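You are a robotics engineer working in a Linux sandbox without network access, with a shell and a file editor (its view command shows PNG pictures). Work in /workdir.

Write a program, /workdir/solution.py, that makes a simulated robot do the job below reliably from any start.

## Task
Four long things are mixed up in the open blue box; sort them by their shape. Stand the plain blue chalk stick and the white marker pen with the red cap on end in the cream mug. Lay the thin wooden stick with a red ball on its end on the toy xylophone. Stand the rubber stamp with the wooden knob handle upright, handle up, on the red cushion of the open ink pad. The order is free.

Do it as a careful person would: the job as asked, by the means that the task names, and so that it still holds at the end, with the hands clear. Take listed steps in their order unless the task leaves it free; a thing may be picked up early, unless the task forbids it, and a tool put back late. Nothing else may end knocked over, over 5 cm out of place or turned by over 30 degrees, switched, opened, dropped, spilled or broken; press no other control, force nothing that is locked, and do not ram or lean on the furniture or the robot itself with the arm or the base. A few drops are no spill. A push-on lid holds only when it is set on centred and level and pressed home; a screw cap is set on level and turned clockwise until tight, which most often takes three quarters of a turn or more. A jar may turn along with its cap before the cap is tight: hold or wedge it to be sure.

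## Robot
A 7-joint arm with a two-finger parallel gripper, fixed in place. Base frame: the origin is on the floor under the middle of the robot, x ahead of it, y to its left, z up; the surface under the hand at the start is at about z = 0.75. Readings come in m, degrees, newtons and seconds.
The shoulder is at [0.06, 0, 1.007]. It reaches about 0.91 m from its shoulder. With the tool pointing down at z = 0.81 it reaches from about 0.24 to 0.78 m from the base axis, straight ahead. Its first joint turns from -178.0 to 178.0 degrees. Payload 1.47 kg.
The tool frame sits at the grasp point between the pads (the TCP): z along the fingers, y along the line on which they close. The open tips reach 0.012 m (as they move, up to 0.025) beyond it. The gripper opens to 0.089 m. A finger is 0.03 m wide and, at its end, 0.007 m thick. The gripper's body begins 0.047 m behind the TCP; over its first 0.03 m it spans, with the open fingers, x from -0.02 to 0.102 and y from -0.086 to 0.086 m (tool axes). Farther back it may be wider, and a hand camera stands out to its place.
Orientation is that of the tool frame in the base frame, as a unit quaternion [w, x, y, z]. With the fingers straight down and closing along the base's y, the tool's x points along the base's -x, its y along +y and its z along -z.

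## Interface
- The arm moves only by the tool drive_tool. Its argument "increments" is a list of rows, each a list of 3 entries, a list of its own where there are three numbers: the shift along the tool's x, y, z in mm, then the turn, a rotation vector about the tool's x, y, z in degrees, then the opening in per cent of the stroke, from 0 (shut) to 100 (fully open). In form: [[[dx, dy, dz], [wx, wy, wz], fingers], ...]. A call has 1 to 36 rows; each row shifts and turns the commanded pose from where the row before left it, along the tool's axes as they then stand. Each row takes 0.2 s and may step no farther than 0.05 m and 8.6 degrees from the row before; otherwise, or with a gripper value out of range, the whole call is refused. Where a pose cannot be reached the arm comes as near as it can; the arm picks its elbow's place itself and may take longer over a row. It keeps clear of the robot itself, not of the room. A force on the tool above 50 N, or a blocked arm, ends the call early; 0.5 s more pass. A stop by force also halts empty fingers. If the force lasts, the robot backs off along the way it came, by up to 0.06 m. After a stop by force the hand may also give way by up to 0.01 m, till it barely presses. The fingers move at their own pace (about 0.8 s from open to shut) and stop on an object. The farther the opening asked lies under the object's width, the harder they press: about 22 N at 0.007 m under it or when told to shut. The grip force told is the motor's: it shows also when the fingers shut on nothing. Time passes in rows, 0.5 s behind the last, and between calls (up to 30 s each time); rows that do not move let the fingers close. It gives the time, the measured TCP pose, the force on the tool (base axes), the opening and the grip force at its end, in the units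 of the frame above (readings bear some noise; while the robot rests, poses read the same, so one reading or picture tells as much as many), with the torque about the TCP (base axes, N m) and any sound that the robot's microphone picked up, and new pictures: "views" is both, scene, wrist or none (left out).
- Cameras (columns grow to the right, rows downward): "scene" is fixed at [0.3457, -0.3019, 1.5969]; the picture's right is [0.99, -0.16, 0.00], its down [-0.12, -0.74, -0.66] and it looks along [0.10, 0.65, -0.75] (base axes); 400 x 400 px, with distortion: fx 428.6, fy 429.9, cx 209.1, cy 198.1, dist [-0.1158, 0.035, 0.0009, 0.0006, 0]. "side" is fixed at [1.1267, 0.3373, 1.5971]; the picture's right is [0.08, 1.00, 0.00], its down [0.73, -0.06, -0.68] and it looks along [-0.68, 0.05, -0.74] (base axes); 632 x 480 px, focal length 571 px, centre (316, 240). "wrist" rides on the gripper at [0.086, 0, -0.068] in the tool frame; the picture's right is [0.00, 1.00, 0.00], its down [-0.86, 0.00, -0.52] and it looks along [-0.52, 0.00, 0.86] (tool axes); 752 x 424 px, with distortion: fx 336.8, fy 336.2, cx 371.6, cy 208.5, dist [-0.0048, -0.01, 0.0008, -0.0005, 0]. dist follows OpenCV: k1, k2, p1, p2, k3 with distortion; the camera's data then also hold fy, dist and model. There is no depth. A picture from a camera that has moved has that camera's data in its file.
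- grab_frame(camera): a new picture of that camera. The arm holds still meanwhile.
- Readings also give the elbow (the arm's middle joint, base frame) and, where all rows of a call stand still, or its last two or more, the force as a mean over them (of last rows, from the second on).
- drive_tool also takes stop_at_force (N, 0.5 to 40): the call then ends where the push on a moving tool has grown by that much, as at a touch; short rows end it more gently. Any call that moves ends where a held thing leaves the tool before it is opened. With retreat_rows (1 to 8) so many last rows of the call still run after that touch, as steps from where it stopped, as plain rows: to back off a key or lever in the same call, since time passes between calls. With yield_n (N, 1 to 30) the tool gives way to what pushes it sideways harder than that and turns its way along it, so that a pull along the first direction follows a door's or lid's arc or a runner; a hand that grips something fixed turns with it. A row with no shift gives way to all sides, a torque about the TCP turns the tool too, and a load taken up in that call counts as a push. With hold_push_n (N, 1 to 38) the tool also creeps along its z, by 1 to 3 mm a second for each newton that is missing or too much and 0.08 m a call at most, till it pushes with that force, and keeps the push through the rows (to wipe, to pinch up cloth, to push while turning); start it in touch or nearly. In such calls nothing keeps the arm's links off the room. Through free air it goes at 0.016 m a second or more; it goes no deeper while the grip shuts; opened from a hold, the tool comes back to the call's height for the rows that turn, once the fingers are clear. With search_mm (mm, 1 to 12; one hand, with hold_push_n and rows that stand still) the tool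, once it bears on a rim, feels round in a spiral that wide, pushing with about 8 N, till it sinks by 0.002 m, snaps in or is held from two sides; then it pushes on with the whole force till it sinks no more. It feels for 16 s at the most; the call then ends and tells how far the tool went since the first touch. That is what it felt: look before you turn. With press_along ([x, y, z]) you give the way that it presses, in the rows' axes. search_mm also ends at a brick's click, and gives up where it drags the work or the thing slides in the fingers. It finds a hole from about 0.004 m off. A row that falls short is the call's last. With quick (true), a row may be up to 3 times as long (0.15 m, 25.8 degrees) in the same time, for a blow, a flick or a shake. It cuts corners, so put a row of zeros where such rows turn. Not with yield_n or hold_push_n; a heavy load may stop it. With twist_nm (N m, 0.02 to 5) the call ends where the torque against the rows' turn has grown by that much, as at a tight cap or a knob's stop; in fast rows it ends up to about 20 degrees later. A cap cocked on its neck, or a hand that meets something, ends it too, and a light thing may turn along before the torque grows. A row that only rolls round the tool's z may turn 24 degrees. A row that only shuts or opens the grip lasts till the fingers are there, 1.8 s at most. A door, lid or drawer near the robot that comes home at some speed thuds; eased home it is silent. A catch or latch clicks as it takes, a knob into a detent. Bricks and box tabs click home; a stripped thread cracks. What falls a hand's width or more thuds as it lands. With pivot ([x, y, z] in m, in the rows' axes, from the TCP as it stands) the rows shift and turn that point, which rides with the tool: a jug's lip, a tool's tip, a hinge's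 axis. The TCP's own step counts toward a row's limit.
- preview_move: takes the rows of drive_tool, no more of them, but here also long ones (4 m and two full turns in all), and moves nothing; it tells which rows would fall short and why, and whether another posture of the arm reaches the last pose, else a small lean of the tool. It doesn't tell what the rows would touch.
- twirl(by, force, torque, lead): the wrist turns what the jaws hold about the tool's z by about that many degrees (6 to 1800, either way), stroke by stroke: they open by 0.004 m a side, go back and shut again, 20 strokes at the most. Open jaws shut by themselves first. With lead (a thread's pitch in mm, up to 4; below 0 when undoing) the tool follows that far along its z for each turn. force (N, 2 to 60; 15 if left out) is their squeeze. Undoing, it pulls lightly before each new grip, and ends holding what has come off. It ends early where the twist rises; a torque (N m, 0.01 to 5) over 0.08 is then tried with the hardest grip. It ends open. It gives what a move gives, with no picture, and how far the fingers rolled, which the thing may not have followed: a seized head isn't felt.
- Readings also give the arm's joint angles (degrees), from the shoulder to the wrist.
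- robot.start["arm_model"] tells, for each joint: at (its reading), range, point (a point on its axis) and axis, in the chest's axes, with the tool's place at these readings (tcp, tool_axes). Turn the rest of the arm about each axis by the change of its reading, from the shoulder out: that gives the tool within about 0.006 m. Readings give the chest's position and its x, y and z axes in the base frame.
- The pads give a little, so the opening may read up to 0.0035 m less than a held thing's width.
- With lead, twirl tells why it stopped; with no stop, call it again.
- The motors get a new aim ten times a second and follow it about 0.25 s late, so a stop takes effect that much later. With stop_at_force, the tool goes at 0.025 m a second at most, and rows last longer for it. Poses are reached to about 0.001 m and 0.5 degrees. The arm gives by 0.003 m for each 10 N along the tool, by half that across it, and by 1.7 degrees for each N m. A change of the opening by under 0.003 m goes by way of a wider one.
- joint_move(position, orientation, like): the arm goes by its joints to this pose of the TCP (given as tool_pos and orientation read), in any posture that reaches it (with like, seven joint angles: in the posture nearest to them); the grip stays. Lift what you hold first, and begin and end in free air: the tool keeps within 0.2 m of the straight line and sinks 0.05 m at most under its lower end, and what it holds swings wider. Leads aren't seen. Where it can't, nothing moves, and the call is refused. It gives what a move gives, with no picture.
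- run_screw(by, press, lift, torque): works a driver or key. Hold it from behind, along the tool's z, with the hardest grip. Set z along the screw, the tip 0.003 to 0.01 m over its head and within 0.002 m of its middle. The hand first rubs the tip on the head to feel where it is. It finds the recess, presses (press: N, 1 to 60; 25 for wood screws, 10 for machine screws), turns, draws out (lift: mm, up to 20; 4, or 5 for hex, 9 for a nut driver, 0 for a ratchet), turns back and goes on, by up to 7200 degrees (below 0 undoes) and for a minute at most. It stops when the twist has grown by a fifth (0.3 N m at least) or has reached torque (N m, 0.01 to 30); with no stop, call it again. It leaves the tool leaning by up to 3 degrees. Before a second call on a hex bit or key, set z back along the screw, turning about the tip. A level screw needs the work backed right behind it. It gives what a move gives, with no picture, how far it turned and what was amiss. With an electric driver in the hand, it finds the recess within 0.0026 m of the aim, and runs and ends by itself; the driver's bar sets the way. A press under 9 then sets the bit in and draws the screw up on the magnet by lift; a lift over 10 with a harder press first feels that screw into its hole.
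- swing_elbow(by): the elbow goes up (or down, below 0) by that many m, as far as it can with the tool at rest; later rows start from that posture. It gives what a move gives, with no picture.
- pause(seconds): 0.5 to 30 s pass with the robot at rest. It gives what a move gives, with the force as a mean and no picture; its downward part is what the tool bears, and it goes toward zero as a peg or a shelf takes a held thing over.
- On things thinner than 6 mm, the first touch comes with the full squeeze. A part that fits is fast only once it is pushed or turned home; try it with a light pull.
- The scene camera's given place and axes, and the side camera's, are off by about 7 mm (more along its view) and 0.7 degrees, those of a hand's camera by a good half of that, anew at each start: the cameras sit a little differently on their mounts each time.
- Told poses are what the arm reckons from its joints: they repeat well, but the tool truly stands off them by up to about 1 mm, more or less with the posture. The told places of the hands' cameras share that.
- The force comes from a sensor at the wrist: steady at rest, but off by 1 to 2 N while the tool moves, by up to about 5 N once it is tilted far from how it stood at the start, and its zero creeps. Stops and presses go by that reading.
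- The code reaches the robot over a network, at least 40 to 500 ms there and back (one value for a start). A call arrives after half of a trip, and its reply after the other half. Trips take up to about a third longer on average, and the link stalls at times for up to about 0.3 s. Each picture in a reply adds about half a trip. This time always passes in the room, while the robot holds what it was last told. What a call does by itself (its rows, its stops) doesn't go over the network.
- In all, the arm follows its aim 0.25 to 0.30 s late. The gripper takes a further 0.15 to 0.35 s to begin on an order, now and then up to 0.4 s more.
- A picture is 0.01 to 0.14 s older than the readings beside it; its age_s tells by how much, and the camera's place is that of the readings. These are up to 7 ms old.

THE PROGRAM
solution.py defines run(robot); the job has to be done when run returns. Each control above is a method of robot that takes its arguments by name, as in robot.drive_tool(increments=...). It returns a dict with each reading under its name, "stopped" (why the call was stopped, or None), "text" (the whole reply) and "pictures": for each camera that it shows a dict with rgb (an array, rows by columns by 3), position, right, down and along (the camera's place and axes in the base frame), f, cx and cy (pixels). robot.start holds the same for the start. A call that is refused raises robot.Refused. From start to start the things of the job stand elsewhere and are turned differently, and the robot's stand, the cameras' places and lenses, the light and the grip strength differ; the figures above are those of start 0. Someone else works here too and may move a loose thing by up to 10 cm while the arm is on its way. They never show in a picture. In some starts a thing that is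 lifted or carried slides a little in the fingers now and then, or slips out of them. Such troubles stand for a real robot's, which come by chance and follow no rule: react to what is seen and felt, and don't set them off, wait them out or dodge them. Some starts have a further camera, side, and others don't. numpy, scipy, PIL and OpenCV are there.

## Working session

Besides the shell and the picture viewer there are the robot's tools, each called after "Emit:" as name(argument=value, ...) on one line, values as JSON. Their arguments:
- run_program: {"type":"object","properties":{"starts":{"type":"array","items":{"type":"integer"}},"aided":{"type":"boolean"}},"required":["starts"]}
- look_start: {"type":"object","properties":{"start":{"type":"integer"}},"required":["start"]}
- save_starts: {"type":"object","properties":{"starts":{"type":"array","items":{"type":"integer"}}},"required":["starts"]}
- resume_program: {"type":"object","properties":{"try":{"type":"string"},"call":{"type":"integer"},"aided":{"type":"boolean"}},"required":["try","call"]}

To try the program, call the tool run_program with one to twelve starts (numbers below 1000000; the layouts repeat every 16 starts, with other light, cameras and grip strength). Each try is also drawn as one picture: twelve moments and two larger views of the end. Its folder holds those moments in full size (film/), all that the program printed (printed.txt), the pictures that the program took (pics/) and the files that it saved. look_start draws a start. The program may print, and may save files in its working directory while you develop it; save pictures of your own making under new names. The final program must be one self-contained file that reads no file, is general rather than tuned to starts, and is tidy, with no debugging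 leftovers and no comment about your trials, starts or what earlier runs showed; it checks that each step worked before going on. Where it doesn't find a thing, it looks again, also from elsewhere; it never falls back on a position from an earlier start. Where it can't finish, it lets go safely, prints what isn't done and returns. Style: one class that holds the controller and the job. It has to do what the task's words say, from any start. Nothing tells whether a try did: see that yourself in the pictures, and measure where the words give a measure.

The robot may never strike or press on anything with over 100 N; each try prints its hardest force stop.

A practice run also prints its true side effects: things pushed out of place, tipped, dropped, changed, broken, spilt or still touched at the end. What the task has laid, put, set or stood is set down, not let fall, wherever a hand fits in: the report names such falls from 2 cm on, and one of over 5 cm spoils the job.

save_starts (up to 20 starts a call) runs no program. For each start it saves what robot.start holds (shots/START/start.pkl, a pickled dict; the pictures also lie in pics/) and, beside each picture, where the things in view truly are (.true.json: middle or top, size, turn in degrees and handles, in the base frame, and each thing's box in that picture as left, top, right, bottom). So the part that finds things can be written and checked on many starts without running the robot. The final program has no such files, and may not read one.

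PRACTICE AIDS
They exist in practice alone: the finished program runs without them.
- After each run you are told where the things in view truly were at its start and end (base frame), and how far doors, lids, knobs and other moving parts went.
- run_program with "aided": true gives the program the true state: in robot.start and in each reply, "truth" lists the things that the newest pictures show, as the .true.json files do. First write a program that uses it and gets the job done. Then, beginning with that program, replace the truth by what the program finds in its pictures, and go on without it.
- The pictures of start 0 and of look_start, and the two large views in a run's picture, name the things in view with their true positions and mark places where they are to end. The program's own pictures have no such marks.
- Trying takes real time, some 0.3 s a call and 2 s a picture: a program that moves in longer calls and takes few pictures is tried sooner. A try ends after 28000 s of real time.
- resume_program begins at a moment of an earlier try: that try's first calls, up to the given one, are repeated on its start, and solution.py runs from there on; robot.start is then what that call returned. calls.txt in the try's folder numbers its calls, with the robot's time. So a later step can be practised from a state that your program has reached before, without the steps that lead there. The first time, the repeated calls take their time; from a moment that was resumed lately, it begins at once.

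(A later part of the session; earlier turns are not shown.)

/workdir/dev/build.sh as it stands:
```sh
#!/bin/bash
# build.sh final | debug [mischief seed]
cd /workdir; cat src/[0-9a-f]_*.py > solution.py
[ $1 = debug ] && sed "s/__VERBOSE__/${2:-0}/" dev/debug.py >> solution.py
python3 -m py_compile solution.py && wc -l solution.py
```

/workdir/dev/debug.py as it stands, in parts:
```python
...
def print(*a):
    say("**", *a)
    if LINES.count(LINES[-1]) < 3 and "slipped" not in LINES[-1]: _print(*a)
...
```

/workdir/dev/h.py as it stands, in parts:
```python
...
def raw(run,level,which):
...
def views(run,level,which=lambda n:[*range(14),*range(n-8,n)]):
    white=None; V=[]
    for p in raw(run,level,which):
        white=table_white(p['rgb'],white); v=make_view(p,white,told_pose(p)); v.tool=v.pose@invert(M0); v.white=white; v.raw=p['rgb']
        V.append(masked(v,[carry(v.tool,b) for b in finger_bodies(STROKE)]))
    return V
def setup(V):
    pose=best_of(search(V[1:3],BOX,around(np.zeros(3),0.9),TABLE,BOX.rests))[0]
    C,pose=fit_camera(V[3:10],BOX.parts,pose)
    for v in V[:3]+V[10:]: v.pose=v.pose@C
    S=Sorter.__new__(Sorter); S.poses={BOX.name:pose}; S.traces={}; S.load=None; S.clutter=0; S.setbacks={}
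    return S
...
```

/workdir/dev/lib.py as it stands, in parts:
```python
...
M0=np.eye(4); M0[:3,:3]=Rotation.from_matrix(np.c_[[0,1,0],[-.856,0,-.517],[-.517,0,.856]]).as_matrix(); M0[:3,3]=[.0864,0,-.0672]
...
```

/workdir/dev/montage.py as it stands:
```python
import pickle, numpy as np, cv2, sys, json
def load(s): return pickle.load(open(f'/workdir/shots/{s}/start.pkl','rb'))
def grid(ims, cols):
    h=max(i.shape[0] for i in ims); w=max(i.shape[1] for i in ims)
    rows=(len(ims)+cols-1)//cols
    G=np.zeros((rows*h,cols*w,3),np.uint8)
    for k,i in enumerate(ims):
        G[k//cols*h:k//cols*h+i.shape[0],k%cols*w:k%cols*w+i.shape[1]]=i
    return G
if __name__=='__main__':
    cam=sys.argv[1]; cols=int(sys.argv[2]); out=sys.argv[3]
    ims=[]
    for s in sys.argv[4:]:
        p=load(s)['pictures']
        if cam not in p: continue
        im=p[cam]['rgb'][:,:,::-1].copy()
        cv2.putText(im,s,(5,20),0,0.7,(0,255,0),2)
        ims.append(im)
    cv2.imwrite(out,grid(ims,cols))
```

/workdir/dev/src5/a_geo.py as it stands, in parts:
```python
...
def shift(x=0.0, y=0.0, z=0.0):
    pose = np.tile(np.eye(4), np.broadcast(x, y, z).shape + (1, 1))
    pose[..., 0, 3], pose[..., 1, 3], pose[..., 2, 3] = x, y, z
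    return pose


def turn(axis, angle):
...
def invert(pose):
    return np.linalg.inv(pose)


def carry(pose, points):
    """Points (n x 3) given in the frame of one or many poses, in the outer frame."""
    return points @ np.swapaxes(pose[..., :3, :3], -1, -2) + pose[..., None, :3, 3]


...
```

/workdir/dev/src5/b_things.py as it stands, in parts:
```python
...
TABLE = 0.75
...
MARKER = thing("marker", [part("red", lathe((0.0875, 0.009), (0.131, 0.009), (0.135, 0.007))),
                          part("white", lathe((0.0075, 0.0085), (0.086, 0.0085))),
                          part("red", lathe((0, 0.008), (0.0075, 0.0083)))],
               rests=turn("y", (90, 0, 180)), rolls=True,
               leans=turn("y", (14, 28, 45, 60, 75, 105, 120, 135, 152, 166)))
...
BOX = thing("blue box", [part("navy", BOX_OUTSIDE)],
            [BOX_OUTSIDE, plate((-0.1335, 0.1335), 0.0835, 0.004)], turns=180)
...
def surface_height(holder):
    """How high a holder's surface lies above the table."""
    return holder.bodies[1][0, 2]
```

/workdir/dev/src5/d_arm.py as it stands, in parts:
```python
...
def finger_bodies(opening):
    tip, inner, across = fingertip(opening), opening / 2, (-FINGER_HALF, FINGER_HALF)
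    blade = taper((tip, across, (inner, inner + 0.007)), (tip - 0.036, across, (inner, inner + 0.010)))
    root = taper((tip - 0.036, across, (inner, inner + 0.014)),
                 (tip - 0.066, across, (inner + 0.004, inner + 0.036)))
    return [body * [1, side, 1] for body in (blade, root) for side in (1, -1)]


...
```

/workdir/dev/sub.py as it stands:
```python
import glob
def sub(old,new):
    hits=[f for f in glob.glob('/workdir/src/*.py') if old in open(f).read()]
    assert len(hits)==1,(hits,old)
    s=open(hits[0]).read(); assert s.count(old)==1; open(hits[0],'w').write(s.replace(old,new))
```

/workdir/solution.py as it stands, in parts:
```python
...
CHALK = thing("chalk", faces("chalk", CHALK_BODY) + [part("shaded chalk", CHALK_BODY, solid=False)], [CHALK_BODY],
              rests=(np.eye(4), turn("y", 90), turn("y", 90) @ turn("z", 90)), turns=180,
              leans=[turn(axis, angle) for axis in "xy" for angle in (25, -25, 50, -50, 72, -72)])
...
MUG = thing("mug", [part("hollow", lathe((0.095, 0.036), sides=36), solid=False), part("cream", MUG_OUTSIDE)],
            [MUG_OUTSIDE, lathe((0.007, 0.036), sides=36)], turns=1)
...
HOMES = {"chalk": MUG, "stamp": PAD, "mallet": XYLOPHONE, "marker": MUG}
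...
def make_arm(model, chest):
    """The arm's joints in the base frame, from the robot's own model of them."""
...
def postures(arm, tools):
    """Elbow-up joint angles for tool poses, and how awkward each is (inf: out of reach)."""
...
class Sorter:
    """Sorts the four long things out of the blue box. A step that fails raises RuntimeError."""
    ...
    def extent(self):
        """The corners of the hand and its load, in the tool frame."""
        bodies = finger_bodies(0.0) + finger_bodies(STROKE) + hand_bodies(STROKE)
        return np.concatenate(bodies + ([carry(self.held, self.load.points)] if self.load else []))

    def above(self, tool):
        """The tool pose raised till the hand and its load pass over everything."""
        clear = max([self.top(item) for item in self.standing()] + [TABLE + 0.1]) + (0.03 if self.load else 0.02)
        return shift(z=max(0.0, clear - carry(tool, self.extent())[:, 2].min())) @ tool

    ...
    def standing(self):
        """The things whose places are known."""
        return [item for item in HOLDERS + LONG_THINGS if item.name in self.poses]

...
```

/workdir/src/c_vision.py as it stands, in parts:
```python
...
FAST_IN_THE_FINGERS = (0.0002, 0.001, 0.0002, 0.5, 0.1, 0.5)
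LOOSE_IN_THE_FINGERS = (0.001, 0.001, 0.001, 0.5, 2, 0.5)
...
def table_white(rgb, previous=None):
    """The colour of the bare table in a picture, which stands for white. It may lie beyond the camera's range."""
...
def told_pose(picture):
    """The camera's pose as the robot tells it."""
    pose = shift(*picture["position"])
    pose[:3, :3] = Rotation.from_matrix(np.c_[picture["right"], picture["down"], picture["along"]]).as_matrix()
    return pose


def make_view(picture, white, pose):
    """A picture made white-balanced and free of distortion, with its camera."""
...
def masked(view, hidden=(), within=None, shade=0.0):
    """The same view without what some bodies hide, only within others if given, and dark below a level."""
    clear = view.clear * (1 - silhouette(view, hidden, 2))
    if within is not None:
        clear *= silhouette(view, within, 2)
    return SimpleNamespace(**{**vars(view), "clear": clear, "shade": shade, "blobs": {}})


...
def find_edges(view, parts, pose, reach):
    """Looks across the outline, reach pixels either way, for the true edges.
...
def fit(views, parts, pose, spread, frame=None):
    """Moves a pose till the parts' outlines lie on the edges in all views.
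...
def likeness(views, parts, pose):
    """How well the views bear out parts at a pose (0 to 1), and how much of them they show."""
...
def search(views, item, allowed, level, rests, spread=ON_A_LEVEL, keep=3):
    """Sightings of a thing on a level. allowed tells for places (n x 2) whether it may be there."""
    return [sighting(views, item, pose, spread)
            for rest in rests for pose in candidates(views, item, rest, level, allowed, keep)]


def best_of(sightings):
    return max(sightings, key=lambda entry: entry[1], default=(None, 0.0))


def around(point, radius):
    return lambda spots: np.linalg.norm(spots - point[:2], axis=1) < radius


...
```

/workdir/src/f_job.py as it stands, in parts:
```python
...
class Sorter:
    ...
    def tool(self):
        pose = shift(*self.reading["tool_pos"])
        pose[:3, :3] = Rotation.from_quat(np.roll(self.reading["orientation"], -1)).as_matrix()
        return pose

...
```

```bash
cd /workdir/dev; cat lib.py | head -30; grep -n "IN_THE_FINGERS =" -A1 ../src/*.py; grep -n "^BOX\|^MUG\|^CHALK\|^MARKER\|^MALLET\|^STAMP" ../src/*.py | cut -c1-200; cat > q.py <<'E'
from h import *
def one(run,n,white=None):
    f=f'/workdir/runs/{run}/pics/{n:03d}_wrist.png'; p=json.load(open(f[:-3]+'json')); p['rgb']=cv2.imread(f)[:,:,::-1].copy()
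    white=table_white(p['rgb'],white); v=make_view(p,white,told_pose(p)); v.tool=v.pose@invert(M0); v.white=white
    return v
run='043_start8024'
V=views(run,0,lambda n:range(14)); S=setup(V); C=invert(told_pose(raw(run,0,lambda n:[12])[0]))@V[12].pose
def get(n,w):
    v=one(run,n,V[-1].white); v.pose=v.pose@C
    return masked(v,[carry(v.tool,b) for b in finger_bodies(w)])
v=get(302,0.042); a=get(300,0.042)
pose,s=best_of(search([a],MARKER,around(np.array([0.45,0.25,0.76]),0.1),TABLE+surface_height(BOX),MARKER.rests))
t=get(307,0.017).tool; held=invert(shift(z=0.762-t[2,3])@t)@pose
print(s,held.round(3))
item=MARKER
for n in (307,311,315,318,320,323,335,338,340,344):
    view=get(n,0.017)
    parts = [piece for piece in item.parts if piece.normal is None]
    pads = view.tool @ shift(z=0.012)
    def attempt(spread, swing=0, slide=0):
        start = pads @ turn("y", swing) @ invert(pads) @ view.tool @ held @ shift(z=slide)
        pose = fit([view], parts, start, spread, pads)
        _, gaps, _, clarity = find_edges(view, parts, pose, 5)
        return pose, (np.minimum(2.5 * clarity, 1) * np.exp(-gaps ** 2 / 2) - 0.3).sum() - 0.4 * abs(swing)
    s0=attempt(FAST_IN_THE_FINGERS)[1]
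    m=[(attempt(LOOSE_IN_THE_FINGERS,sw,sl),sw,sl) for sw in range(-60,61,10) for sl in (-0.02,-0.01,0,0.01,0.02)]
    (p,s1),sw,sl=max(m,key=lambda e:e[0][1])
    print(n,'as before %.0f'%s0,'best %.0f'%s1,sw,sl,(invert(view.tool)@p)[:3,2].round(2),'likeness %.2f %.2f'%(likeness([view],item.parts,view.tool@held)[0],likeness([view],item.parts,p)[0]),flush=True)
E
timeout 100 python3 q.py
```

```text
import sys,glob,json,pickle,time
sys.path.insert(0,'/workdir/dev')
from montage import grid,load
for f in sorted(glob.glob(__import__('os').environ.get('SRC','/workdir/src')+'/[a-f]_*.py')): exec(compile(open(f).read(),f,'exec'))
np.set_printoptions(precision=4,suppress=True,linewidth=200)
def tool_of(r):
    q=r['orientation']; T=shift(*r['tool_pos']); T[:3,:3]=Rotation.from_quat([*q[1:],q[0]]).as_matrix(); return T
def truth_of(s):
    th={}
    for c in ['scene','wrist','side']:
        for t in json.load(open(f'/workdir/shots/{s%16}/pics/000_{c}.true.json'))['things']: th[t['name']]=t
    return th
def tobgr(v,k=200): return np.clip(v.image[:,:,::-1]*k,0,255).astype(np.uint8).copy()
def draw(v,items,k=1,im=None):
    if im is None: im=cv2.resize(tobgr(v),None,fx=k,fy=k,interpolation=cv2.INTER_CUBIC)
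    for parts,pose in items:
        for p,pts,n in outline(v,parts,pose):
            for u in project(v,pts): cv2.circle(im,tuple(np.round((u+.5)*k-.5).astype(int).tolist()),0 if k<3 else 1,(0,255,0),-1)
    return im
M0=np.eye(4); M0[:3,:3]=Rotation.from_matrix(np.c_[[0,1,0],[-.856,0,-.517],[-.517,0,.856]]).as_matrix(); M0[:3,3]=[.0864,0,-.0672]
def dataset(pat='/workdir/runs/00[34]_*/data.pkl'):
    BOXP=[part('navy',cuboid((-.1365,.1365),(-.0865,.0865),(0,.097)))]
    for d in sorted(glob.glob(pat)):
        s=int(d.split('start')[1].split('/')[0]); D=pickle.load(open(d,'rb')); th=truth_of(s); w=None; V=[]
        for t,r in D:
            w=table_white(r['pictures']['wrist']['rgb'],w); v=make_view(r['pictures']['wrist'],w); v.tag=t; V.append(v)
            v.pose=tool_of(r)@M0; v.tool=tool_of(r)
            v.clear=masked(v,[carry(v.tool,cuboid((-.015,.015),(sg*.0444,sg*.053),(-.03,.012))) for sg in(1,-1)]+[carry(v.tool,cuboid((-.015,.015),(sg*.0444,sg*.08),(-.05,-.025))) for sg in(1,-1)],margin=14).clear
        c=th['marker pen']['centre']; T=shift(c[0],c[1],.75)@turn('z',th['marker pen']['yaw']-90)
        C,P=fit_camera([v for v in V if v.tag in('box','survey')],BOXP,T)
../src/c_vision.py:9:FAST_IN_THE_FINGERS = (0.0002, 0.001, 0.0002, 0.5, 0.1, 0.5)
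../src/c_vision.py:10:LOOSE_IN_THE_FINGERS = (0.001, 0.001, 0.001, 0.5, 2, 0.5)
../src/c_vision.py-11-MAP_CELLS = np.arange(-1.1, 1.1, 0.01)
../src/b_things.py:77:CHALK_BODY = pebble((0.0098, 0.0152, 0.048), 0.004)
../src/b_things.py:78:CHALK = thing("chalk", faces("chalk", CHALK_BODY) + [part("shaded chalk", CHALK_BODY, solid=False)], [CHALK_BODY],
../src/b_things.py:81:MARKER = thing("marker", [part("red", lathe((0.0875, 0.009), (0.131, 0.009), (0.135, 0.007))),
../src/b_things.py:86:MALLET = thing("mallet", [part("red", ball(0.1605, 0.0105)),
../src/b_things.py:89:STAMP_PARTS = [part("oak", ball(0.062, 0.016)),
../src/b_things.py:92:STAMP = thing("stamp", STAMP_PARTS,
../src/b_things.py:98:BOX_OUTSIDE = plate((-0.1365, 0.1365), 0.0865, 0, 0.097)
../src/b_things.py:99:BOX = thing("blue box", [part("navy", BOX_OUTSIDE)],
../src/b_things.py:101:MUG_OUTSIDE = lathe((0, 0.034), (0.01, 0.0395), (0.095, 0.0395), sides=36)
../src/b_things.py:102:MUG = thing("mug", [part("hollow", lathe((0.095, 0.036), sides=36), solid=False), part("cream", MUG_OUTSIDE)],
../src/e_plan.py:12:BOX_LEEWAY = 0.045                         # how far the box may be moved
0.8291204935275659 [[-0.53  -0.002 -0.848  0.106]
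 [ 0.003  1.    -0.004 -0.   ]
 [ 0.848 -0.005 -0.53   0.065]
 [ 0.     0.     0.     1.   ]]
307 as before 32 best 44 -10 0 [-0.72 -0.01 -0.69] likeness 0.25 0.14
311 as before -54 best -35 20 0.02 [-0.98 -0.01 -0.2 ] likeness 0.22 0.14
315 as before -52 best -36 20 0.02 [-0.98 -0.   -0.21] likeness 0.23 0.13
318 as before -39 best -35 0 0 [-0.85 -0.01 -0.52] likeness 0.16 0.23
320 as before -43 best -26 -60 0 [ 0.07  0.   -1.  ] likeness 0.17 0.13
323 as before -54 best -24 -60 0 [ 0.07  0.   -1.  ] likeness 0.16 0.13
335 as before -56 best -41 20 -0.02 [-0.97 -0.01 -0.23] likeness 0.12 0.16
338 as before -60 best -33 -60 0.01 [ 0.04 -0.02 -1.  ] likeness 0.10 0.33
340 as before -49 best -25 10 0.02 [-0.93  0.   -0.38] likeness 0.09 0.08
344 as before -47 best -26 10 0.02 [-0.93 -0.   -0.37] likeness 0.18 0.14
```

```bash
cd /workdir/dev; python3 - <<'E'
from sub import sub
sub('''        """The tool pose raised till the hand and its load pass over everything."""
        clear = max([self.top(item) for item in self.standing()] + [TABLE + 0.1]) + (0.03 if self.load else 0.02)
        return shift(z=max(0.0, clear - carry(tool, self.extent())[:, 2].min())) @ tool
''','''        """The tool pose raised till the hand and its load pass over everything.

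        A load that is turned on end may slide or swing down unseen. As far as the arm allows, it gets room for that."""
        top = max([self.top(item) for item in self.standing()] + [TABLE + 0.1])
        least = max(0.0, top + (0.03 if self.load else 0.02) - carry(tool, self.extent())[:, 2].min())
        if not self.load or HOMES[self.load.name] is not MUG:
            return shift(z=least) @ tool
        rises = np.arange(least, max(least, top + 0.02 + self.load.length - tool[2, 3]) + 0.005, 0.01)
        raised = shift(z=rises) @ tool
        return raised[np.argmin(postures(self.arm, raised)[1] - 40 * rises)]
''')
E
./build.sh final; cd ..; awk 'length>120' solution.py; diff solution.py dev/old/solution_v7.py | wc -l; cd dev; cat > q2.py <<'E'
from lib import *
st=pickle.load(open('/workdir/shots/0/start.pkl','rb'))
S=Sorter.__new__(Sorter); S.arm=make_arm(st['arm_model'],np.array(st['chest position'])); S.poses={}
for item,place in ((MARKER,0.118),(CHALK,0.048)):
    S.load=item; S.held=shift(z=0.012)@turn('y',-90)@shift(z=-place)
    for r in (0.25,0.3,0.45,0.6,0.66,0.7,0.74,0.9):
        row=[]
        for z in (0.77,1.1):
            for lean in (0,-40,40):
                t=shift(r,0,z)@turn('y',lean)@turn('y',180); t0=time.time(); a=S.above(t); dt=time.time()-t0; b=S.above(a)
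                assert a.shape==(4,4)
                row.append('%.3f(+%.3f) c%.1f'%(a[2,3],b[2,3]-a[2,3],postures(S.arm,a[None])[1][0]))
        print(item.name,r,' | '.join(row),'%.0fms'%(1000*dt))
E
python3 q2.py
```

```text
1591 solution.py
15
marker 0.25 0.904(+0.000) cinf | 0.971(+0.000) cinf | 0.908(+0.000) cinf | 1.100(+0.000) cinf | 1.100(+0.000) cinf | 1.100(+0.000) cinf 7ms
marker 0.3 0.904(+0.000) cinf | 0.971(+0.000) cinf | 0.908(+0.000) cinf | 1.100(+0.000) cinf | 1.100(+0.000) cinf | 1.100(+0.000) cinf 6ms
marker 0.45 0.904(+0.000) cinf | 0.971(+0.000) cinf | 0.908(+0.000) cinf | 1.100(+0.000) cinf | 1.100(+0.000) cinf | 1.100(+0.000) cinf 6ms
marker 0.6 0.904(+0.000) cinf | 0.971(+0.000) cinf | 0.908(+0.000) cinf | 1.100(+0.000) cinf | 1.100(+0.000) cinf | 1.100(+0.000) cinf 7ms
marker 0.66 0.904(+0.000) cinf | 0.971(+0.000) cinf | 0.908(+0.000) cinf | 1.100(+0.000) cinf | 1.100(+0.000) cinf | 1.100(+0.000) cinf 7ms
marker 0.7 0.904(+0.000) cinf | 0.971(+0.000) cinf | 0.908(+0.000) cinf | 1.100(+0.000) cinf | 1.100(+0.000) cinf | 1.100(+0.000) cinf 6ms
marker 0.74 0.904(+0.000) cinf | 0.971(+0.000) cinf | 0.908(+0.000) cinf | 1.100(+0.000) cinf | 1.100(+0.000) cinf | 1.100(+0.000) cinf 11ms
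marker 0.9 0.904(+0.000) cinf | 0.971(+0.000) cinf | 0.908(+0.000) cinf | 1.100(+0.000) cinf | 1.100(+0.000) cinf | 1.100(+0.000) cinf 7ms
chalk 0.25 0.904(+0.000) cinf | 0.926(+0.000) cinf | 0.926(+0.000) cinf | 1.100(+0.000) cinf | 1.100(+0.000) cinf | 1.100(+0.000) cinf 8ms
chalk 0.3 0.904(+0.000) cinf | 0.926(+0.000) cinf | 0.926(+0.000) cinf | 1.100(+0.000) cinf | 1.100(+0.000) cinf | 1.100(+0.000) cinf 7ms
chalk 0.45 0.904(+0.000) cinf | 0.926(+0.000) cinf | 0.926(+0.000) cinf | 1.100(+0.000) cinf | 1.100(+0.000) cinf | 1.100(+0.000) cinf 7ms
chalk 0.6 0.904(+0.000) cinf | 0.926(+0.000) cinf | 0.926(+0.000) cinf | 1.100(+0.000) cinf | 1.100(+0.000) cinf | 1.100(+0.000) cinf 7ms
chalk 0.66 0.904(+0.000) cinf | 0.926(+0.000) cinf | 0.926(+0.000) cinf | 1.100(+0.000) cinf | 1.100(+0.000) cinf | 1.100(+0.000) cinf 7ms
chalk 0.7 0.904(+0.000) cinf | 0.926(+0.000) cinf | 0.926(+0.000) cinf | 1.100(+0.000) cinf | 1.100(+0.000) cinf | 1.100(+0.000) cinf 7ms
chalk 0.74 0.904(+0.000) cinf | 0.926(+0.000) cinf | 0.926(+0.000) cinf | 1.100(+0.000) cinf | 1.100(+0.000) cinf | 1.100(+0.000) cinf 7ms
chalk 0.9 0.904(+0.000) cinf | 0.926(+0.000) cinf | 0.926(+0.000) cinf | 1.100(+0.000) cinf | 1.100(+0.000) cinf | 1.100(+0.000) cinf 7ms
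```

```bash
cd /workdir/dev; sed -i "s/@turn('y',180); t0/@turn('y',180)@turn('z',120); t0/" q2.py; python3 q2.py
```

```text
marker 0.25 0.904(+0.000) cinf | 0.923(+0.000) cinf | 1.005(+0.000) c1.1 | 1.100(+0.000) cinf | 1.100(+0.000) cinf | 1.100(+0.000) c1.1 7ms
marker 0.3 0.904(+0.000) cinf | 0.923(+0.000) cinf | 1.005(+0.000) c0.2 | 1.100(+0.000) cinf | 1.100(+0.000) cinf | 1.100(+0.000) c0.2 7ms
marker 0.45 1.004(+0.000) c0.2 | 0.983(+0.000) c2.3 | 1.005(+0.000) c0.1 | 1.100(+0.000) c0.2 | 1.100(+0.000) cinf | 1.100(+0.000) c0.1 7ms
marker 0.6 1.004(+0.000) c0.1 | 1.003(+0.000) c0.1 | 0.935(+0.000) cinf | 1.100(+0.000) c0.1 | 1.100(+0.000) c0.1 | 1.100(+0.000) cinf 8ms
marker 0.66 1.004(+0.000) c0.1 | 1.003(+0.000) c0.1 | 0.935(+0.000) cinf | 1.100(+0.000) c0.4 | 1.100(+0.000) c0.1 | 1.100(+0.000) cinf 7ms
marker 0.7 1.004(+0.000) c0.2 | 1.003(+0.000) c0.1 | 0.935(+0.000) cinf | 1.100(+0.000) cinf | 1.100(+0.000) c0.1 | 1.100(+0.000) cinf 7ms
marker 0.74 0.964(+0.000) c1.4 | 1.003(+0.000) c0.1 | 0.935(+0.000) cinf | 1.100(+0.000) cinf | 1.100(+0.000) c0.1 | 1.100(+0.000) cinf 8ms
marker 0.9 0.904(+0.000) cinf | 1.003(+0.000) c1.4 | 0.935(+0.000) cinf | 1.100(+0.000) cinf | 1.100(+0.000) cinf | 1.100(+0.000) cinf 7ms
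chalk 0.25 0.904(+0.000) cinf | 0.923(+0.000) cinf | 0.963(+0.000) c1.1 | 1.100(+0.000) cinf | 1.100(+0.000) cinf | 1.100(+0.000) c1.1 8ms
chalk 0.3 0.904(+0.000) cinf | 0.923(+0.000) cinf | 0.963(+0.000) c0.2 | 1.100(+0.000) cinf | 1.100(+0.000) cinf | 1.100(+0.000) c0.2 7ms
chalk 0.45 0.964(+0.000) c0.2 | 0.963(+0.000) c1.7 | 0.963(+0.000) c0.1 | 1.100(+0.000) c0.2 | 1.100(+0.000) cinf | 1.100(+0.000) c0.1 7ms
chalk 0.6 0.964(+0.000) c0.1 | 0.963(+0.000) c0.1 | 0.923(+0.000) cinf | 1.100(+0.000) c0.1 | 1.100(+0.000) c0.1 | 1.100(+0.000) cinf 7ms
chalk 0.66 0.964(+0.000) c0.1 | 0.963(+0.000) c0.1 | 0.923(+0.000) cinf | 1.100(+0.000) c0.4 | 1.100(+0.000) c0.1 | 1.100(+0.000) cinf 8ms
chalk 0.7 0.964(+0.000) c0.1 | 0.963(+0.000) c0.1 | 0.923(+0.000) cinf | 1.100(+0.000) cinf | 1.100(+0.000) c0.1 | 1.100(+0.000) cinf 7ms
chalk 0.74 0.964(+0.000) c1.4 | 0.963(+0.000) c0.1 | 0.923(+0.000) cinf | 1.100(+0.000) cinf | 1.100(+0.000) c0.1 | 1.100(+0.000) cinf 7ms
chalk 0.9 0.904(+0.000) cinf | 0.963(+0.000) c0.7 | 0.923(+0.000) cinf | 1.100(+0.000) cinf | 1.100(+0.000) cinf | 1.100(+0.000) cinf 7ms
```

```bash
cd /workdir; cp solution.py dev/old/solution_v8.py
```

```text
(no output)
```

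Emit:
run_program(starts=[8024,8034,8100,8101,8102,8103,8104,8105,8106,8107,8108,8109])

```text
start 8024: the program ran to its end; ended at 538 s after 236 calls; force stops 0; side effects: none; picture: runs/044_start8024/film.png
truly, at the start (base frame, m): chalk stick middle [0.485, 0.225, 0.802], turned -90.0 degrees; mug top [0.233, 0.085, 0.757], turned 73.0 degrees; rubber stamp middle [0.42, 0.215, 0.793], turned -90.0 degrees; ink pad top [0.375, 0.609, 0.764], turned -112.0 degrees; marker pen middle [0.45, 0.3, 0.763], turned 0.0 degrees; xylophone mallet middle [0.45, 0.372, 0.765], turned -32.0 degrees; toy xylophone middle [0.641, 0.319, 0.771], turned 0.0 degrees; gift box middle [0.45, 0.3, 0.798], turned -90.0 degrees; ink pad middle [0.408, 0.595, 0.758], turned -112.0 degrees; gift box lid middle [0.599, 0.62, 0.839], turned -88.0 degrees; mug middle [0.238, 0.102, 0.797], turned 73.0 degrees
truly, at the end (base frame, m): chalk stick middle [0.233, 0.092, 0.805], turned -70.0 degrees; mug top [0.233, 0.085, 0.757], turned 73.0 degrees; rubber stamp middle [0.373, 0.609, 0.803], turned 68.0 degrees; ink pad top [0.375, 0.609, 0.764], turned -112.0 degrees; marker pen middle [0.239, 0.067, 0.824], turned 151.0 degrees; xylophone mallet middle [0.641, 0.31, 0.796], turned 89.0 degrees; toy xylophone middle [0.641, 0.319, 0.771], turned 0.0 degrees; mug middle [0.238, 0.102, 0.797], turned 73.0 degrees; rice cake bag middle [0.386, -0.289, 0.764], turned -167.0 degrees; nail polish bottle cap middle [0.581, -0.217, 0.795], turned -90.0 degrees; song book middle [0.611, 0.02, 0.756], turned -102.0 degrees; gift box middle [0.45, 0.3, 0.798], turned -90.0 degrees
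truly, parts that move: rear wheels turns from 0 (shut) to 360 (open) degrees: -0 at the start, -0 to -0 on the way, -0 at the end; front wheels turns from 0 (shut) to 360 (open) degrees: -0 at the start, -0 to -0 on the way, -0 at the end
setback: the mallet has slipped out
all four things are in their places

start 8034: the program ran to its end; ended at 570 s after 241 calls; force stops 0; side effects: none; picture: runs/044_start8034/film.png
truly, at the start (base frame, m): chalk stick middle [0.485, 0.175, 0.802], turned -90.0 degrees; rubber stamp middle [0.42, 0.165, 0.793], turned -90.0 degrees; ink pad top [0.347, 0.535, 0.764], turned -148.0 degrees; marker pen middle [0.45, 0.25, 0.763], turned 0.0 degrees; xylophone mallet middle [0.45, 0.322, 0.765], turned -32.0 degrees; toy xylophone middle [0.681, 0.202, 0.771], turned 94.0 degrees; gift box middle [0.45, 0.25, 0.798], turned -90.0 degrees; mug middle [0.45, -0.108, 0.797], turned -78.0 degrees; song book middle [0.611, -0.03, 0.756], turned -102.0 degrees
truly, at the end (base frame, m): chalk stick middle [0.447, -0.096, 0.805], turned -93.0 degrees; rubber stamp middle [0.349, 0.533, 0.803], turned -148.0 degrees; ink pad top [0.347, 0.535, 0.764], turned -148.0 degrees; marker pen middle [0.447, -0.069, 0.824], turned -118.0 degrees; xylophone mallet middle [0.685, 0.201, 0.802], turned -177.0 degrees; toy xylophone middle [0.681, 0.202, 0.771], turned 94.0 degrees; mug middle [0.45, -0.108, 0.797], turned -78.0 degrees; nail polish bottle cap middle [0.581, -0.267, 0.795], turned -90.0 degrees; nail polish bottle cap middle [0.551, -0.318, 0.795], turned -90.0 degrees; nail polish bottle cap middle [0.527, -0.339, 0.795], turned -90.0 degrees; nail polish bottle cap middle [0.575, -0.297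, 0.795], turned -90.0 degrees; rice cake bag middle [0.386, -0.339, 0.764], turned -167.0 degrees; nail polish bottle cap middle [0.608, -0.282, 0.795], turned -90.0 degrees; nail polish bottle middle [0.581, -0.267, 0.786], turned -90.0 degrees; nail polish bottle cap middle [0.623, -0.255, 0.795], turned -90.0 degrees; nail polish bottle middle [0.551, -0.318, 0.786], turned -90.0 degrees
truly, parts that move: rear wheels turns from 0 (shut) to 360 (open) degrees: -0 at the start, -0 to -0 on the way, -0 at the end; front wheels turns from 0 (shut) to 360 (open) degrees: -0 at the start, -0 to -0 on the way, -0 at the end
setback: the mallet has slipped out
setback: the marker has slipped out
all four things are in their places

start 8100: the program ran to its end; ended at 505 s after 201 calls; force stops 0; side effects: none; picture: runs/044_start8100/film.png
truly, at the start (base frame, m): chalk stick middle [0.535, 0.225, 0.802], turned -90.0 degrees; mug top [0.354, -0.068, 0.757], turned 176.0 degrees; rubber stamp middle [0.47, 0.215, 0.793], turned -90.0 degrees; ink pad top [0.349, 0.677, 0.764], turned 77.0 degrees; marker pen middle [0.5, 0.3, 0.763], turned 0.0 degrees; xylophone mallet middle [0.5, 0.372, 0.765], turned -32.0 degrees; toy xylophone middle [0.671, 0.234, 0.771], turned 170.0 degrees; gift box middle [0.5, 0.3, 0.798], turned -90.0 degrees; mug middle [0.336, -0.067, 0.797], turned 176.0 degrees
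truly, at the end (base frame, m): chalk stick middle [0.359, -0.075, 0.805], turned -61.0 degrees; mug top [0.355, -0.07, 0.757], turned 175.0 degrees; rubber stamp middle [0.35, 0.677, 0.803], turned 76.0 degrees; ink pad top [0.349, 0.677, 0.764], turned 77.0 degrees; marker pen middle [0.342, -0.053, 0.824], turned -87.0 degrees; xylophone mallet middle [0.673, 0.239, 0.801], turned 78.0 degrees; toy xylophone middle [0.671, 0.234, 0.771], turned 170.0 degrees; mug middle [0.338, -0.068, 0.797], turned 175.0 degrees; rice cake bag middle [0.436, -0.289, 0.764], turned -167.0 degrees; rice cake bag middle [0.502, -0.34, 0.791], turned 179.0 degrees; nail polish bottle cap middle [0.577, -0.289, 0.795], turned -90.0 degrees; nail polish bottle cap middle [0.601, -0.268, 0.795], turned -90.0 degrees; rice cake bag middle [0.38, -0.439, 0.783], turned -134.0 degrees; nail polish bottle middle [0.577, -0.289, 0.786], turned -90.0 degrees; nail polish bottle cap middle [0.631, -0.217, 0.795], turned -90.0 degrees; nail polish bottle cap middle [0.625, -0.247, 0.795], turned -90.0 degrees
truly, parts that move: rear wheels turns from 0 (shut) to 360 (open) degrees: -0 at the start, -0 to -0 on the way, -0 at the end; front wheels turns from 0 (shut) to 360 (open) degrees: -0 at the start, -0 to -0 on the way, -0 at the end
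all four things are in their places

start 8101: the program ran to its end; ended at 613 s after 241 calls; force stops 0; side effects: none; picture: runs/044_start8101/film.png
truly, at the start (base frame, m): chalk stick middle [0.485, 0.175, 0.802], turned -90.0 degrees; mug top [0.389, -0.079, 0.757], turned -104.0 degrees; rubber stamp middle [0.42, 0.165, 0.793], turned -90.0 degrees; ink pad top [0.365, 0.662, 0.764], turned -166.0 degrees; marker pen middle [0.45, 0.25, 0.763], turned 0.0 degrees; xylophone mallet middle [0.45, 0.322, 0.765], turned -32.0 degrees; toy xylophone middle [0.708, 0.191, 0.771], turned 87.0 degrees; mug middle [0.385, -0.096, 0.797], turned -104.0 degrees; gift box middle [0.45, 0.25, 0.798], turned -90.0 degrees
truly, at the end (base frame, m): chalk stick middle [0.394, -0.072, 0.805], turned -120.0 degrees; mug top [0.39, -0.077, 0.757], turned -104.0 degrees; rubber stamp middle [0.364, 0.66, 0.803], turned 10.0 degrees; ink pad top [0.365, 0.662, 0.764], turned -166.0 degrees; marker pen middle [0.382, -0.095, 0.824], turned -64.0 degrees; xylophone mallet middle [0.711, 0.191, 0.802], turned 177.0 degrees; toy xylophone middle [0.708, 0.191, 0.771], turned 87.0 degrees; mug middle [0.386, -0.095, 0.797], turned -104.0 degrees; rice cake bag middle [0.386, -0.339, 0.764], turned -167.0 degrees; nail polish bottle cap middle [0.527, -0.339, 0.795], turned -90.0 degrees; nail polish bottle cap middle [0.551, -0.318, 0.795], turned -90.0 degrees; nail polish bottle cap middle [0.581, -0.267, 0.795], turned -90.0 degrees; rice cake bag middle [0.452, -0.39, 0.791], turned 179.0 degrees; nail polish bottle cap middle [0.575, -0.297, 0.795], turned -90.0 degrees; nail polish bottle middle [0.527, -0.339, 0.786], turned -90.0 degrees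; nail polish bottle middle [0.551, -0.318, 0.786], turned -90.0 degrees
truly, parts that move: rear wheels turns from 0 (shut) to 360 (open) degrees: -0 at the start, -0 to -0 on the way, -0 at the end; front wheels turns from 0 (shut) to 360 (open) degrees: -0 at the start, -0 to -0 on the way, -0 at the end
setback: the marker has slipped out
all four things are in their places

start 8102: the program ran to its end; ended at 825 s after 330 calls; force stops 0; side effects: none; picture: runs/044_start8102/film.png
truly, at the start (base frame, m): chalk stick middle [0.485, -0.475, 0.802], turned -90.0 degrees; mug top [0.345, -0.607, 0.757], turned -75.0 degrees; rubber stamp middle [0.42, -0.485, 0.793], turned -90.0 degrees; ink pad top [0.375, 0.127, 0.764], turned -144.0 degrees; marker pen middle [0.45, -0.4, 0.763], turned 0.0 degrees; xylophone mallet middle [0.45, -0.328, 0.765], turned -32.0 degrees; toy xylophone middle [0.701, -0.372, 0.771], turned 175.0 degrees; gift box lid middle [0.599, -0.08, 0.839], turned -88.0 degrees; gift box middle [0.599, -0.08, 0.798], turned -88.0 degrees; gift box middle [0.45, -0.4, 0.798], turned -90.0 degrees; ink pad middle [0.396, 0.098, 0.758], turned -144.0 degrees
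truly, at the end (base frame, m): chalk stick middle [0.347, -0.602, 0.805], turned -105.0 degrees; mug top [0.345, -0.607, 0.757], turned -75.0 degrees; rubber stamp middle [0.374, 0.126, 0.803], turned -143.0 degrees; ink pad top [0.375, 0.127, 0.764], turned -144.0 degrees; marker pen middle [0.342, -0.631, 0.824], turned -115.0 degrees; xylophone mallet middle [0.704, -0.365, 0.801], turned -95.0 degrees; toy xylophone middle [0.701, -0.372, 0.771], turned 175.0 degrees; mug middle [0.35, -0.624, 0.797], turned -75.0 degrees; gift box middle [0.45, -0.4, 0.798], turned -90.0 degrees; song book middle [0.611, -0.68, 0.756], turned -102.0 degrees
truly, parts that move: rear wheels turns from 0 (shut) to 360 (open) degrees: -0 at the start, -0 to -0 on the way, -0 at the end; front wheels turns from 0 (shut) to 360 (open) degrees: -0 at the start, -0 to -0 on the way, -0 at the end; kitchen scale tare button slides from 0 (shut) to 2 (open) mm: -0 at the start, -0 to -0 on the way, -0 at the end
setback: the mallet has slipped out
setback: the marker has slipped out
setback: the marker has moved
all four things are in their places

start 8103: the program ran to its end; ended at 508 s after 211 calls; force stops 0; side effects: none; picture: runs/044_start8103/film.png
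truly, at the start (base frame, m): chalk stick middle [0.535, 0.225, 0.802], turned -90.0 degrees; mug top [0.296, -0.047, 0.757], turned -37.0 degrees; rubber stamp middle [0.47, 0.215, 0.793], turned -90.0 degrees; ink pad top [0.332, 0.387, 0.764], turned 10.0 degrees; marker pen middle [0.5, 0.3, 0.763], turned 0.0 degrees; xylophone mallet middle [0.5, 0.372, 0.765], turned -32.0 degrees; toy xylophone middle [0.734, 0.332, 0.771], turned 174.0 degrees; ink pad middle [0.326, 0.423, 0.758], turned 10.0 degrees; gift box middle [0.5, 0.3, 0.798], turned -90.0 degrees
truly, at the end (base frame, m): chalk stick middle [0.294, -0.053, 0.805], turned -92.0 degrees; mug top [0.296, -0.048, 0.757], turned -37.0 degrees; rubber stamp middle [0.333, 0.386, 0.803], turned 9.0 degrees; ink pad top [0.332, 0.387, 0.764], turned 10.0 degrees; marker pen middle [0.293, -0.03, 0.824], turned -105.0 degrees; xylophone mallet middle [0.728, 0.34, 0.801], turned 83.0 degrees; toy xylophone middle [0.734, 0.332, 0.771], turned 174.0 degrees; mug middle [0.31, -0.058, 0.797], turned -37.0 degrees; rice cake bag middle [0.436, -0.289, 0.764], turned -167.0 degrees; rice cake bag middle [0.502, -0.34, 0.791], turned 179.0 degrees; rice cake bag middle [0.38, -0.439, 0.783], turned -134.0 degrees; nail polish bottle cap middle [0.577, -0.289, 0.795], turned -90.0 degrees; bath crayon pack middle [0.332, -0.453, 0.759], turned -155.0 degrees; nail polish bottle cap middle [0.601, -0.268, 0.795], turned -90.0 degrees; nail polish bottle middle [0.577, -0.289, 0.786], turned -90.0 degrees; nail polish bottle cap middle [0.631, -0.217, 0.795], turned -90.0 degrees
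truly, parts that move: rear wheels turns from 0 (shut) to 360 (open) degrees: -0 at the start, -0 to -0 on the way, -0 at the end; front wheels turns from 0 (shut) to 360 (open) degrees: -0 at the start, -0 to -0 on the way, -0 at the end
all four things are in their places

start 8104: the program ran to its end; ended at 489 s after 208 calls; force stops 0; side effects: none; picture: runs/044_start8104/film.png
truly, at the start (base frame, m): chalk stick middle [0.485, 0.225, 0.802], turned -90.0 degrees; rubber stamp middle [0.42, 0.215, 0.793], turned -90.0 degrees; ink pad top [0.375, 0.609, 0.764], turned -112.0 degrees; marker pen middle [0.45, 0.3, 0.763], turned 0.0 degrees; xylophone mallet middle [0.45, 0.372, 0.765], turned -32.0 degrees; toy xylophone middle [0.641, 0.319, 0.771], turned 0.0 degrees; gift box middle [0.45, 0.3, 0.798], turned -90.0 degrees; ink pad middle [0.408, 0.595, 0.758], turned -112.0 degrees; gift box lid middle [0.599, 0.62, 0.839], turned -88.0 degrees; mug middle [0.238, 0.102, 0.797], turned 73.0 degrees
truly, at the end (base frame, m): chalk stick middle [0.235, 0.092, 0.805], turned -96.0 degrees; mug top [0.233, 0.085, 0.757], turned 73.0 degrees; rubber stamp middle [0.373, 0.609, 0.803], turned 66.0 degrees; ink pad top [0.375, 0.609, 0.764], turned -112.0 degrees; marker pen middle [0.235, 0.065, 0.824], turned 142.0 degrees; xylophone mallet middle [0.639, 0.314, 0.802], turned 87.0 degrees; toy xylophone middle [0.641, 0.319, 0.771], turned 0.0 degrees; mug middle [0.238, 0.102, 0.797], turned 73.0 degrees; rice cake bag middle [0.386, -0.289, 0.764], turned -167.0 degrees; nail polish bottle cap middle [0.581, -0.217, 0.795], turned -90.0 degrees; nail polish bottle cap middle [0.527, -0.289, 0.795], turned -90.0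 degrees; nail polish bottle cap middle [0.551, -0.268, 0.795], turned -90.0 degrees; rice cake bag middle [0.452, -0.34, 0.791], turned 179.0 degrees; nail polish bottle cap middle [0.575, -0.247, 0.795], turned -90.0 degrees; song book middle [0.611, 0.02, 0.756], turned -102.0 degrees; nail polish bottle middle [0.581, -0.217, 0.786], turned -90.0 degrees
truly, parts that move: rear wheels turns from 0 (shut) to 360 (open) degrees: -0 at the start, -0 to -0 on the way, -0 at the end; front wheels turns from 0 (shut) to 360 (open) degrees: -0 at the start, -0 to -0 on the way, -0 at the end
all four things are in their places

start 8105: the program ran to its end; ended at 480 s after 197 calls; force stops 0; side effects: none; picture: runs/044_start8105/film.png
truly, at the start (base frame, m): chalk stick middle [0.535, 0.225, 0.802], turned -90.0 degrees; mug top [0.404, 0.056, 0.757], turned -83.0 degrees; rubber stamp middle [0.47, 0.215, 0.793], turned -90.0 degrees; ink pad top [0.415, 0.627, 0.764], turned -108.0 degrees; marker pen middle [0.5, 0.3, 0.763], turned 0.0 degrees; xylophone mallet middle [0.5, 0.372, 0.765], turned -32.0 degrees; toy xylophone middle [0.748, 0.261, 0.771], turned -111.0 degrees; mug middle [0.406, 0.038, 0.797], turned -83.0 degrees; gift box middle [0.5, 0.3, 0.798], turned -90.0 degrees
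truly, at the end (base frame, m): chalk stick middle [0.403, 0.063, 0.805], turned -90.0 degrees; rubber stamp middle [0.413, 0.627, 0.803], turned 72.0 degrees; ink pad top [0.415, 0.627, 0.764], turned -108.0 degrees; marker pen middle [0.399, 0.042, 0.824], turned 117.0 degrees; xylophone mallet middle [0.741, 0.263, 0.802], turned 159.0 degrees; toy xylophone middle [0.748, 0.261, 0.771], turned -111.0 degrees; mug middle [0.406, 0.04, 0.797], turned -82.0 degrees; rice cake bag middle [0.436, -0.289, 0.764], turned -167.0 degrees; nail polish bottle cap middle [0.631, -0.217, 0.795], turned -90.0 degrees; nail polish bottle cap middle [0.601, -0.268, 0.795], turned -90.0 degrees; nail polish bottle cap middle [0.577, -0.289, 0.795], turned -90.0 degrees; nail polish bottle cap middle [0.625, -0.247, 0.795], turned -90.0 degrees; song book middle [0.661, 0.02, 0.756], turned -102.0 degrees; nail polish bottle middle [0.631, -0.217, 0.786], turned -90.0 degrees; nail polish bottle cap middle [0.673, -0.205, 0.795], turned -90.0 degrees; nail polish bottle cap middle [0.658, -0.232, 0.795], turned -90.0 degrees
truly, parts that move: rear wheels turns from 0 (shut) to 360 (open) degrees: -0 at the start, -0 to -0 on the way, -0 at the end; front wheels turns from 0 (shut) to 360 (open) degrees: -0 at the start, -0 to -0 on the way, -0 at the end
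all four things are in their places

start 8106: the program ran to its end; ended at 582 s after 214 calls; force stops 0; side effects: none; picture: runs/044_start8106/film.png
truly, at the start (base frame, m): chalk stick middle [0.485, 0.225, 0.802], turned -90.0 degrees; rubber stamp middle [0.42, 0.215, 0.793], turned -90.0 degrees; ink pad top [0.397, 0.734, 0.764], turned 41.0 degrees; marker pen middle [0.45, 0.3, 0.763], turned 0.0 degrees; xylophone mallet middle [0.45, 0.372, 0.765], turned -32.0 degrees; toy xylophone middle [0.697, 0.229, 0.771], turned 127.0 degrees; gift box middle [0.45, 0.3, 0.798], turned -90.0 degrees; mug middle [0.274, 0.093, 0.797], turned 165.0 degrees
truly, at the end (base frame, m): chalk stick middle [0.293, 0.083, 0.805], turned -84.0 degrees; rubber stamp middle [0.397, 0.734, 0.803], turned 56.0 degrees; ink pad top [0.397, 0.733, 0.764], turned 41.0 degrees; marker pen middle [0.292, 0.113, 0.824], turned -72.0 degrees; xylophone mallet middle [0.7, 0.232, 0.802], turned -143.0 degrees; toy xylophone middle [0.697, 0.229, 0.771], turned 127.0 degrees; mug middle [0.274, 0.093, 0.797], turned 165.0 degrees; song book middle [0.611, 0.02, 0.756], turned -102.0 degrees; rice cake bag middle [0.386, -0.289, 0.764], turned -167.0 degrees; gift box middle [0.45, 0.3, 0.798], turned -90.0 degrees; nail polish bottle cap middle [0.581, -0.217, 0.795], turned -90.0 degrees; nail polish bottle cap middle [0.551, -0.268, 0.795], turned -90.0 degrees; nail polish bottle cap middle [0.575, -0.247, 0.795], turned -90.0 degrees; nail polish bottle cap middle [0.527, -0.289, 0.795], turned -90.0 degrees; nail polish bottle middle [0.581, -0.217, 0.786], turned -90.0 degrees; nail polish bottle cap middle [0.623, -0.205, 0.795], turned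 -90.0 degrees
truly, parts that move: rear wheels turns from 0 (shut) to 360 (open) degrees: -0 at the start, -0 to -0 on the way, -0 at the end; front wheels turns from 0 (shut) to 360 (open) degrees: -0 at the start, -0 to -0 on the way, -0 at the end; kitchen scale tare button slides from 0 (shut) to 2 (open) mm: -0 at the start, -0 to -0 on the way, -0 at the end
all four things are in their places

start 8107: the program ran to its end; ended at 520 s after 210 calls; force stops 0; side effects: none; picture: runs/044_start8107/film.png
truly, at the start (base frame, m): chalk stick middle [0.535, 0.225, 0.802], turned -90.0 degrees; mug top [0.317, -0.084, 0.757], turned -28.0 degrees; rubber stamp middle [0.47, 0.215, 0.793], turned -90.0 degrees; ink pad top [0.278, 0.734, 0.764], turned -91.0 degrees; marker pen middle [0.5, 0.3, 0.763], turned 0.0 degrees; xylophone mallet middle [0.5, 0.372, 0.765], turned -32.0 degrees; toy xylophone middle [0.735, 0.276, 0.771], turned -161.0 degrees; gift box middle [0.5, 0.3, 0.798], turned -90.0 degrees
truly, at the end (base frame, m): chalk stick middle [0.319, -0.079, 0.805], turned -109.0 degrees; mug top [0.317, -0.084, 0.757], turned -28.0 degrees; rubber stamp middle [0.277, 0.733, 0.803], turned 88.0 degrees; ink pad top [0.278, 0.734, 0.764], turned -91.0 degrees; marker pen middle [0.31, -0.103, 0.824], turned -119.0 degrees; xylophone mallet middle [0.726, 0.28, 0.801], turned 108.0 degrees; toy xylophone middle [0.735, 0.276, 0.771], turned -161.0 degrees; mug middle [0.333, -0.092, 0.797], turned -28.0 degrees; rice cake bag middle [0.436, -0.289, 0.764], turned -167.0 degrees; rice cake bag middle [0.502, -0.34, 0.791], turned 179.0 degrees; rice cake bag middle [0.38, -0.439, 0.783], turned -134.0 degrees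; bath crayon pack middle [0.332, -0.453, 0.759], turned -155.0 degrees; nail polish bottle cap middle [0.577, -0.289, 0.795], turned -90.0 degrees; nail polish bottle cap middle [0.601, -0.268, 0.795], turned -90.0 degrees; nail polish bottle middle [0.577, -0.289, 0.786], turned -90.0 degrees; nail polish bottle cap middle [0.625, -0.247, 0.795], turned -90.0 degrees
truly, parts that move: rear wheels turns from 0 (shut) to 360 (open) degrees: -0 at the start, -0 to -0 on the way, -0 at the end; front wheels turns from 0 (shut) to 360 (open) degrees: -0 at the start, -0 to -0 on the way, -0 at the end
all four things are in their places

start 8108: the program ran to its end; ended at 512 s after 196 calls; force stops 0; side effects: none; picture: runs/044_start8108/film.png
truly, at the start (base frame, m): chalk stick middle [0.485, 0.225, 0.802], turned -90.0 degrees; mug top [0.329, 0.083, 0.757], turned -158.0 degrees; rubber stamp middle [0.42, 0.215, 0.793], turned -90.0 degrees; ink pad top [0.272, 0.532, 0.764], turned -105.0 degrees; marker pen middle [0.45, 0.3, 0.763], turned 0.0 degrees; xylophone mallet middle [0.45, 0.372, 0.765], turned -32.0 degrees; toy xylophone middle [0.719, 0.264, 0.771], turned -92.0 degrees; mug middle [0.312, 0.076, 0.797], turned -158.0 degrees; gift box middle [0.45, 0.3, 0.798], turned -90.0 degrees; song book middle [0.611, 0.02, 0.756], turned -102.0 degrees
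truly, at the end (base frame, m): chalk stick middle [0.331, 0.077, 0.805], turned -69.0 degrees; rubber stamp middle [0.271, 0.529, 0.803], turned -107.0 degrees; ink pad top [0.272, 0.532, 0.764], turned -105.0 degrees; marker pen middle [0.324, 0.102, 0.824], turned -80.0 degrees; xylophone mallet middle [0.711, 0.264, 0.802], turned 178.0 degrees; toy xylophone middle [0.719, 0.264, 0.771], turned -92.0 degrees; mug middle [0.312, 0.076, 0.797], turned -158.0 degrees; song book middle [0.611, 0.02, 0.756], turned -102.0 degrees; gift box middle [0.45, 0.3, 0.798], turned -90.0 degrees; nail polish bottle cap middle [0.581, -0.217, 0.795], turned -90.0 degrees; rice cake bag middle [0.386, -0.289, 0.764], turned -167.0 degrees; nail polish bottle cap middle [0.575, -0.247, 0.795], turned -90.0 degrees; nail polish bottle cap middle [0.551, -0.268, 0.795], turned -90.0 degrees; nail polish bottle cap middle [0.527, -0.289, 0.795], turned -90.0 degrees; nail polish bottle middle [0.581, -0.217, 0.786], turned -90.0 degrees; nail polish bottle cap middle [0.623, -0.205, 0.795], turned -90.0 degrees
truly, parts that move: rear wheels turns from 0 (shut) to 360 (open) degrees: -0 at the start, -0 to -0 on the way, -0 at the end; front wheels turns from 0 (shut) to 360 (open) degrees: -0 at the start, -0 to -0 on the way, -0 at the end
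all four things are in their places

start 8109: the program ran to its end; ended at 691 s after 265 calls; force stops 0; side effects: none; picture: runs/044_start8109/film.png
truly, at the start (base frame, m): chalk stick middle [0.485, 0.175, 0.802], turned -90.0 degrees; mug top [0.333, -0.018, 0.757], turned -16.0 degrees; rubber stamp middle [0.42, 0.165, 0.793], turned -90.0 degrees; ink pad top [0.291, 0.584, 0.764], turned -45.0 degrees; marker pen middle [0.45, 0.25, 0.763], turned 0.0 degrees; xylophone mallet middle [0.45, 0.322, 0.765], turned -32.0 degrees; toy xylophone middle [0.702, 0.295, 0.771], turned 146.0 degrees; gift box middle [0.45, 0.25, 0.798], turned -90.0 degrees; gift box lid middle [0.599, 0.57, 0.839], turned -88.0 degrees; ink pad middle [0.316, 0.61, 0.758], turned -45.0 degrees; mug middle [0.35, -0.023, 0.797], turned -16.0 degrees; gift box middle [0.599, 0.57, 0.798], turned -88.0 degrees
truly, at the end (base frame, m): chalk stick middle [0.332, -0.012, 0.805], turned -100.0 degrees; mug top [0.333, -0.018, 0.757], turned -16.0 degrees; rubber stamp middle [0.291, 0.583, 0.803], turned -45.0 degrees; ink pad top [0.291, 0.584, 0.764], turned -45.0 degrees; marker pen middle [0.333, -0.039, 0.824], turned -77.0 degrees; xylophone mallet middle [0.703, 0.296, 0.802], turned -125.0 degrees; toy xylophone middle [0.702, 0.295, 0.771], turned 146.0 degrees; mug middle [0.35, -0.023, 0.797], turned -16.0 degrees; rice cake bag middle [0.386, -0.339, 0.764], turned -167.0 degrees; nail polish bottle cap middle [0.527, -0.339, 0.795], turned -90.0 degrees; rice cake bag middle [0.452, -0.39, 0.791], turned 179.0 degrees; nail polish bottle cap middle [0.551, -0.318, 0.795], turned -90.0 degrees; nail polish bottle cap middle [0.581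, -0.267, 0.795], turned -90.0 degrees; nail polish bottle cap middle [0.575, -0.297, 0.795], turned -90.0 degrees; nail polish bottle middle [0.527, -0.339, 0.786], turned -90.0 degrees; nail polish bottle middle [0.551, -0.318, 0.786], turned -90.0 degrees
truly, parts that move: rear wheels turns from 0 (shut) to 360 (open) degrees: -0 at the start, -0 to -0 on the way, -0 at the end; front wheels turns from 0 (shut) to 360 (open) degrees: -0 at the start, -0 to -0 on the way, -0 at the end
setback: the mallet has slipped out
setback: the marker has slipped out
all four things are in their places
```

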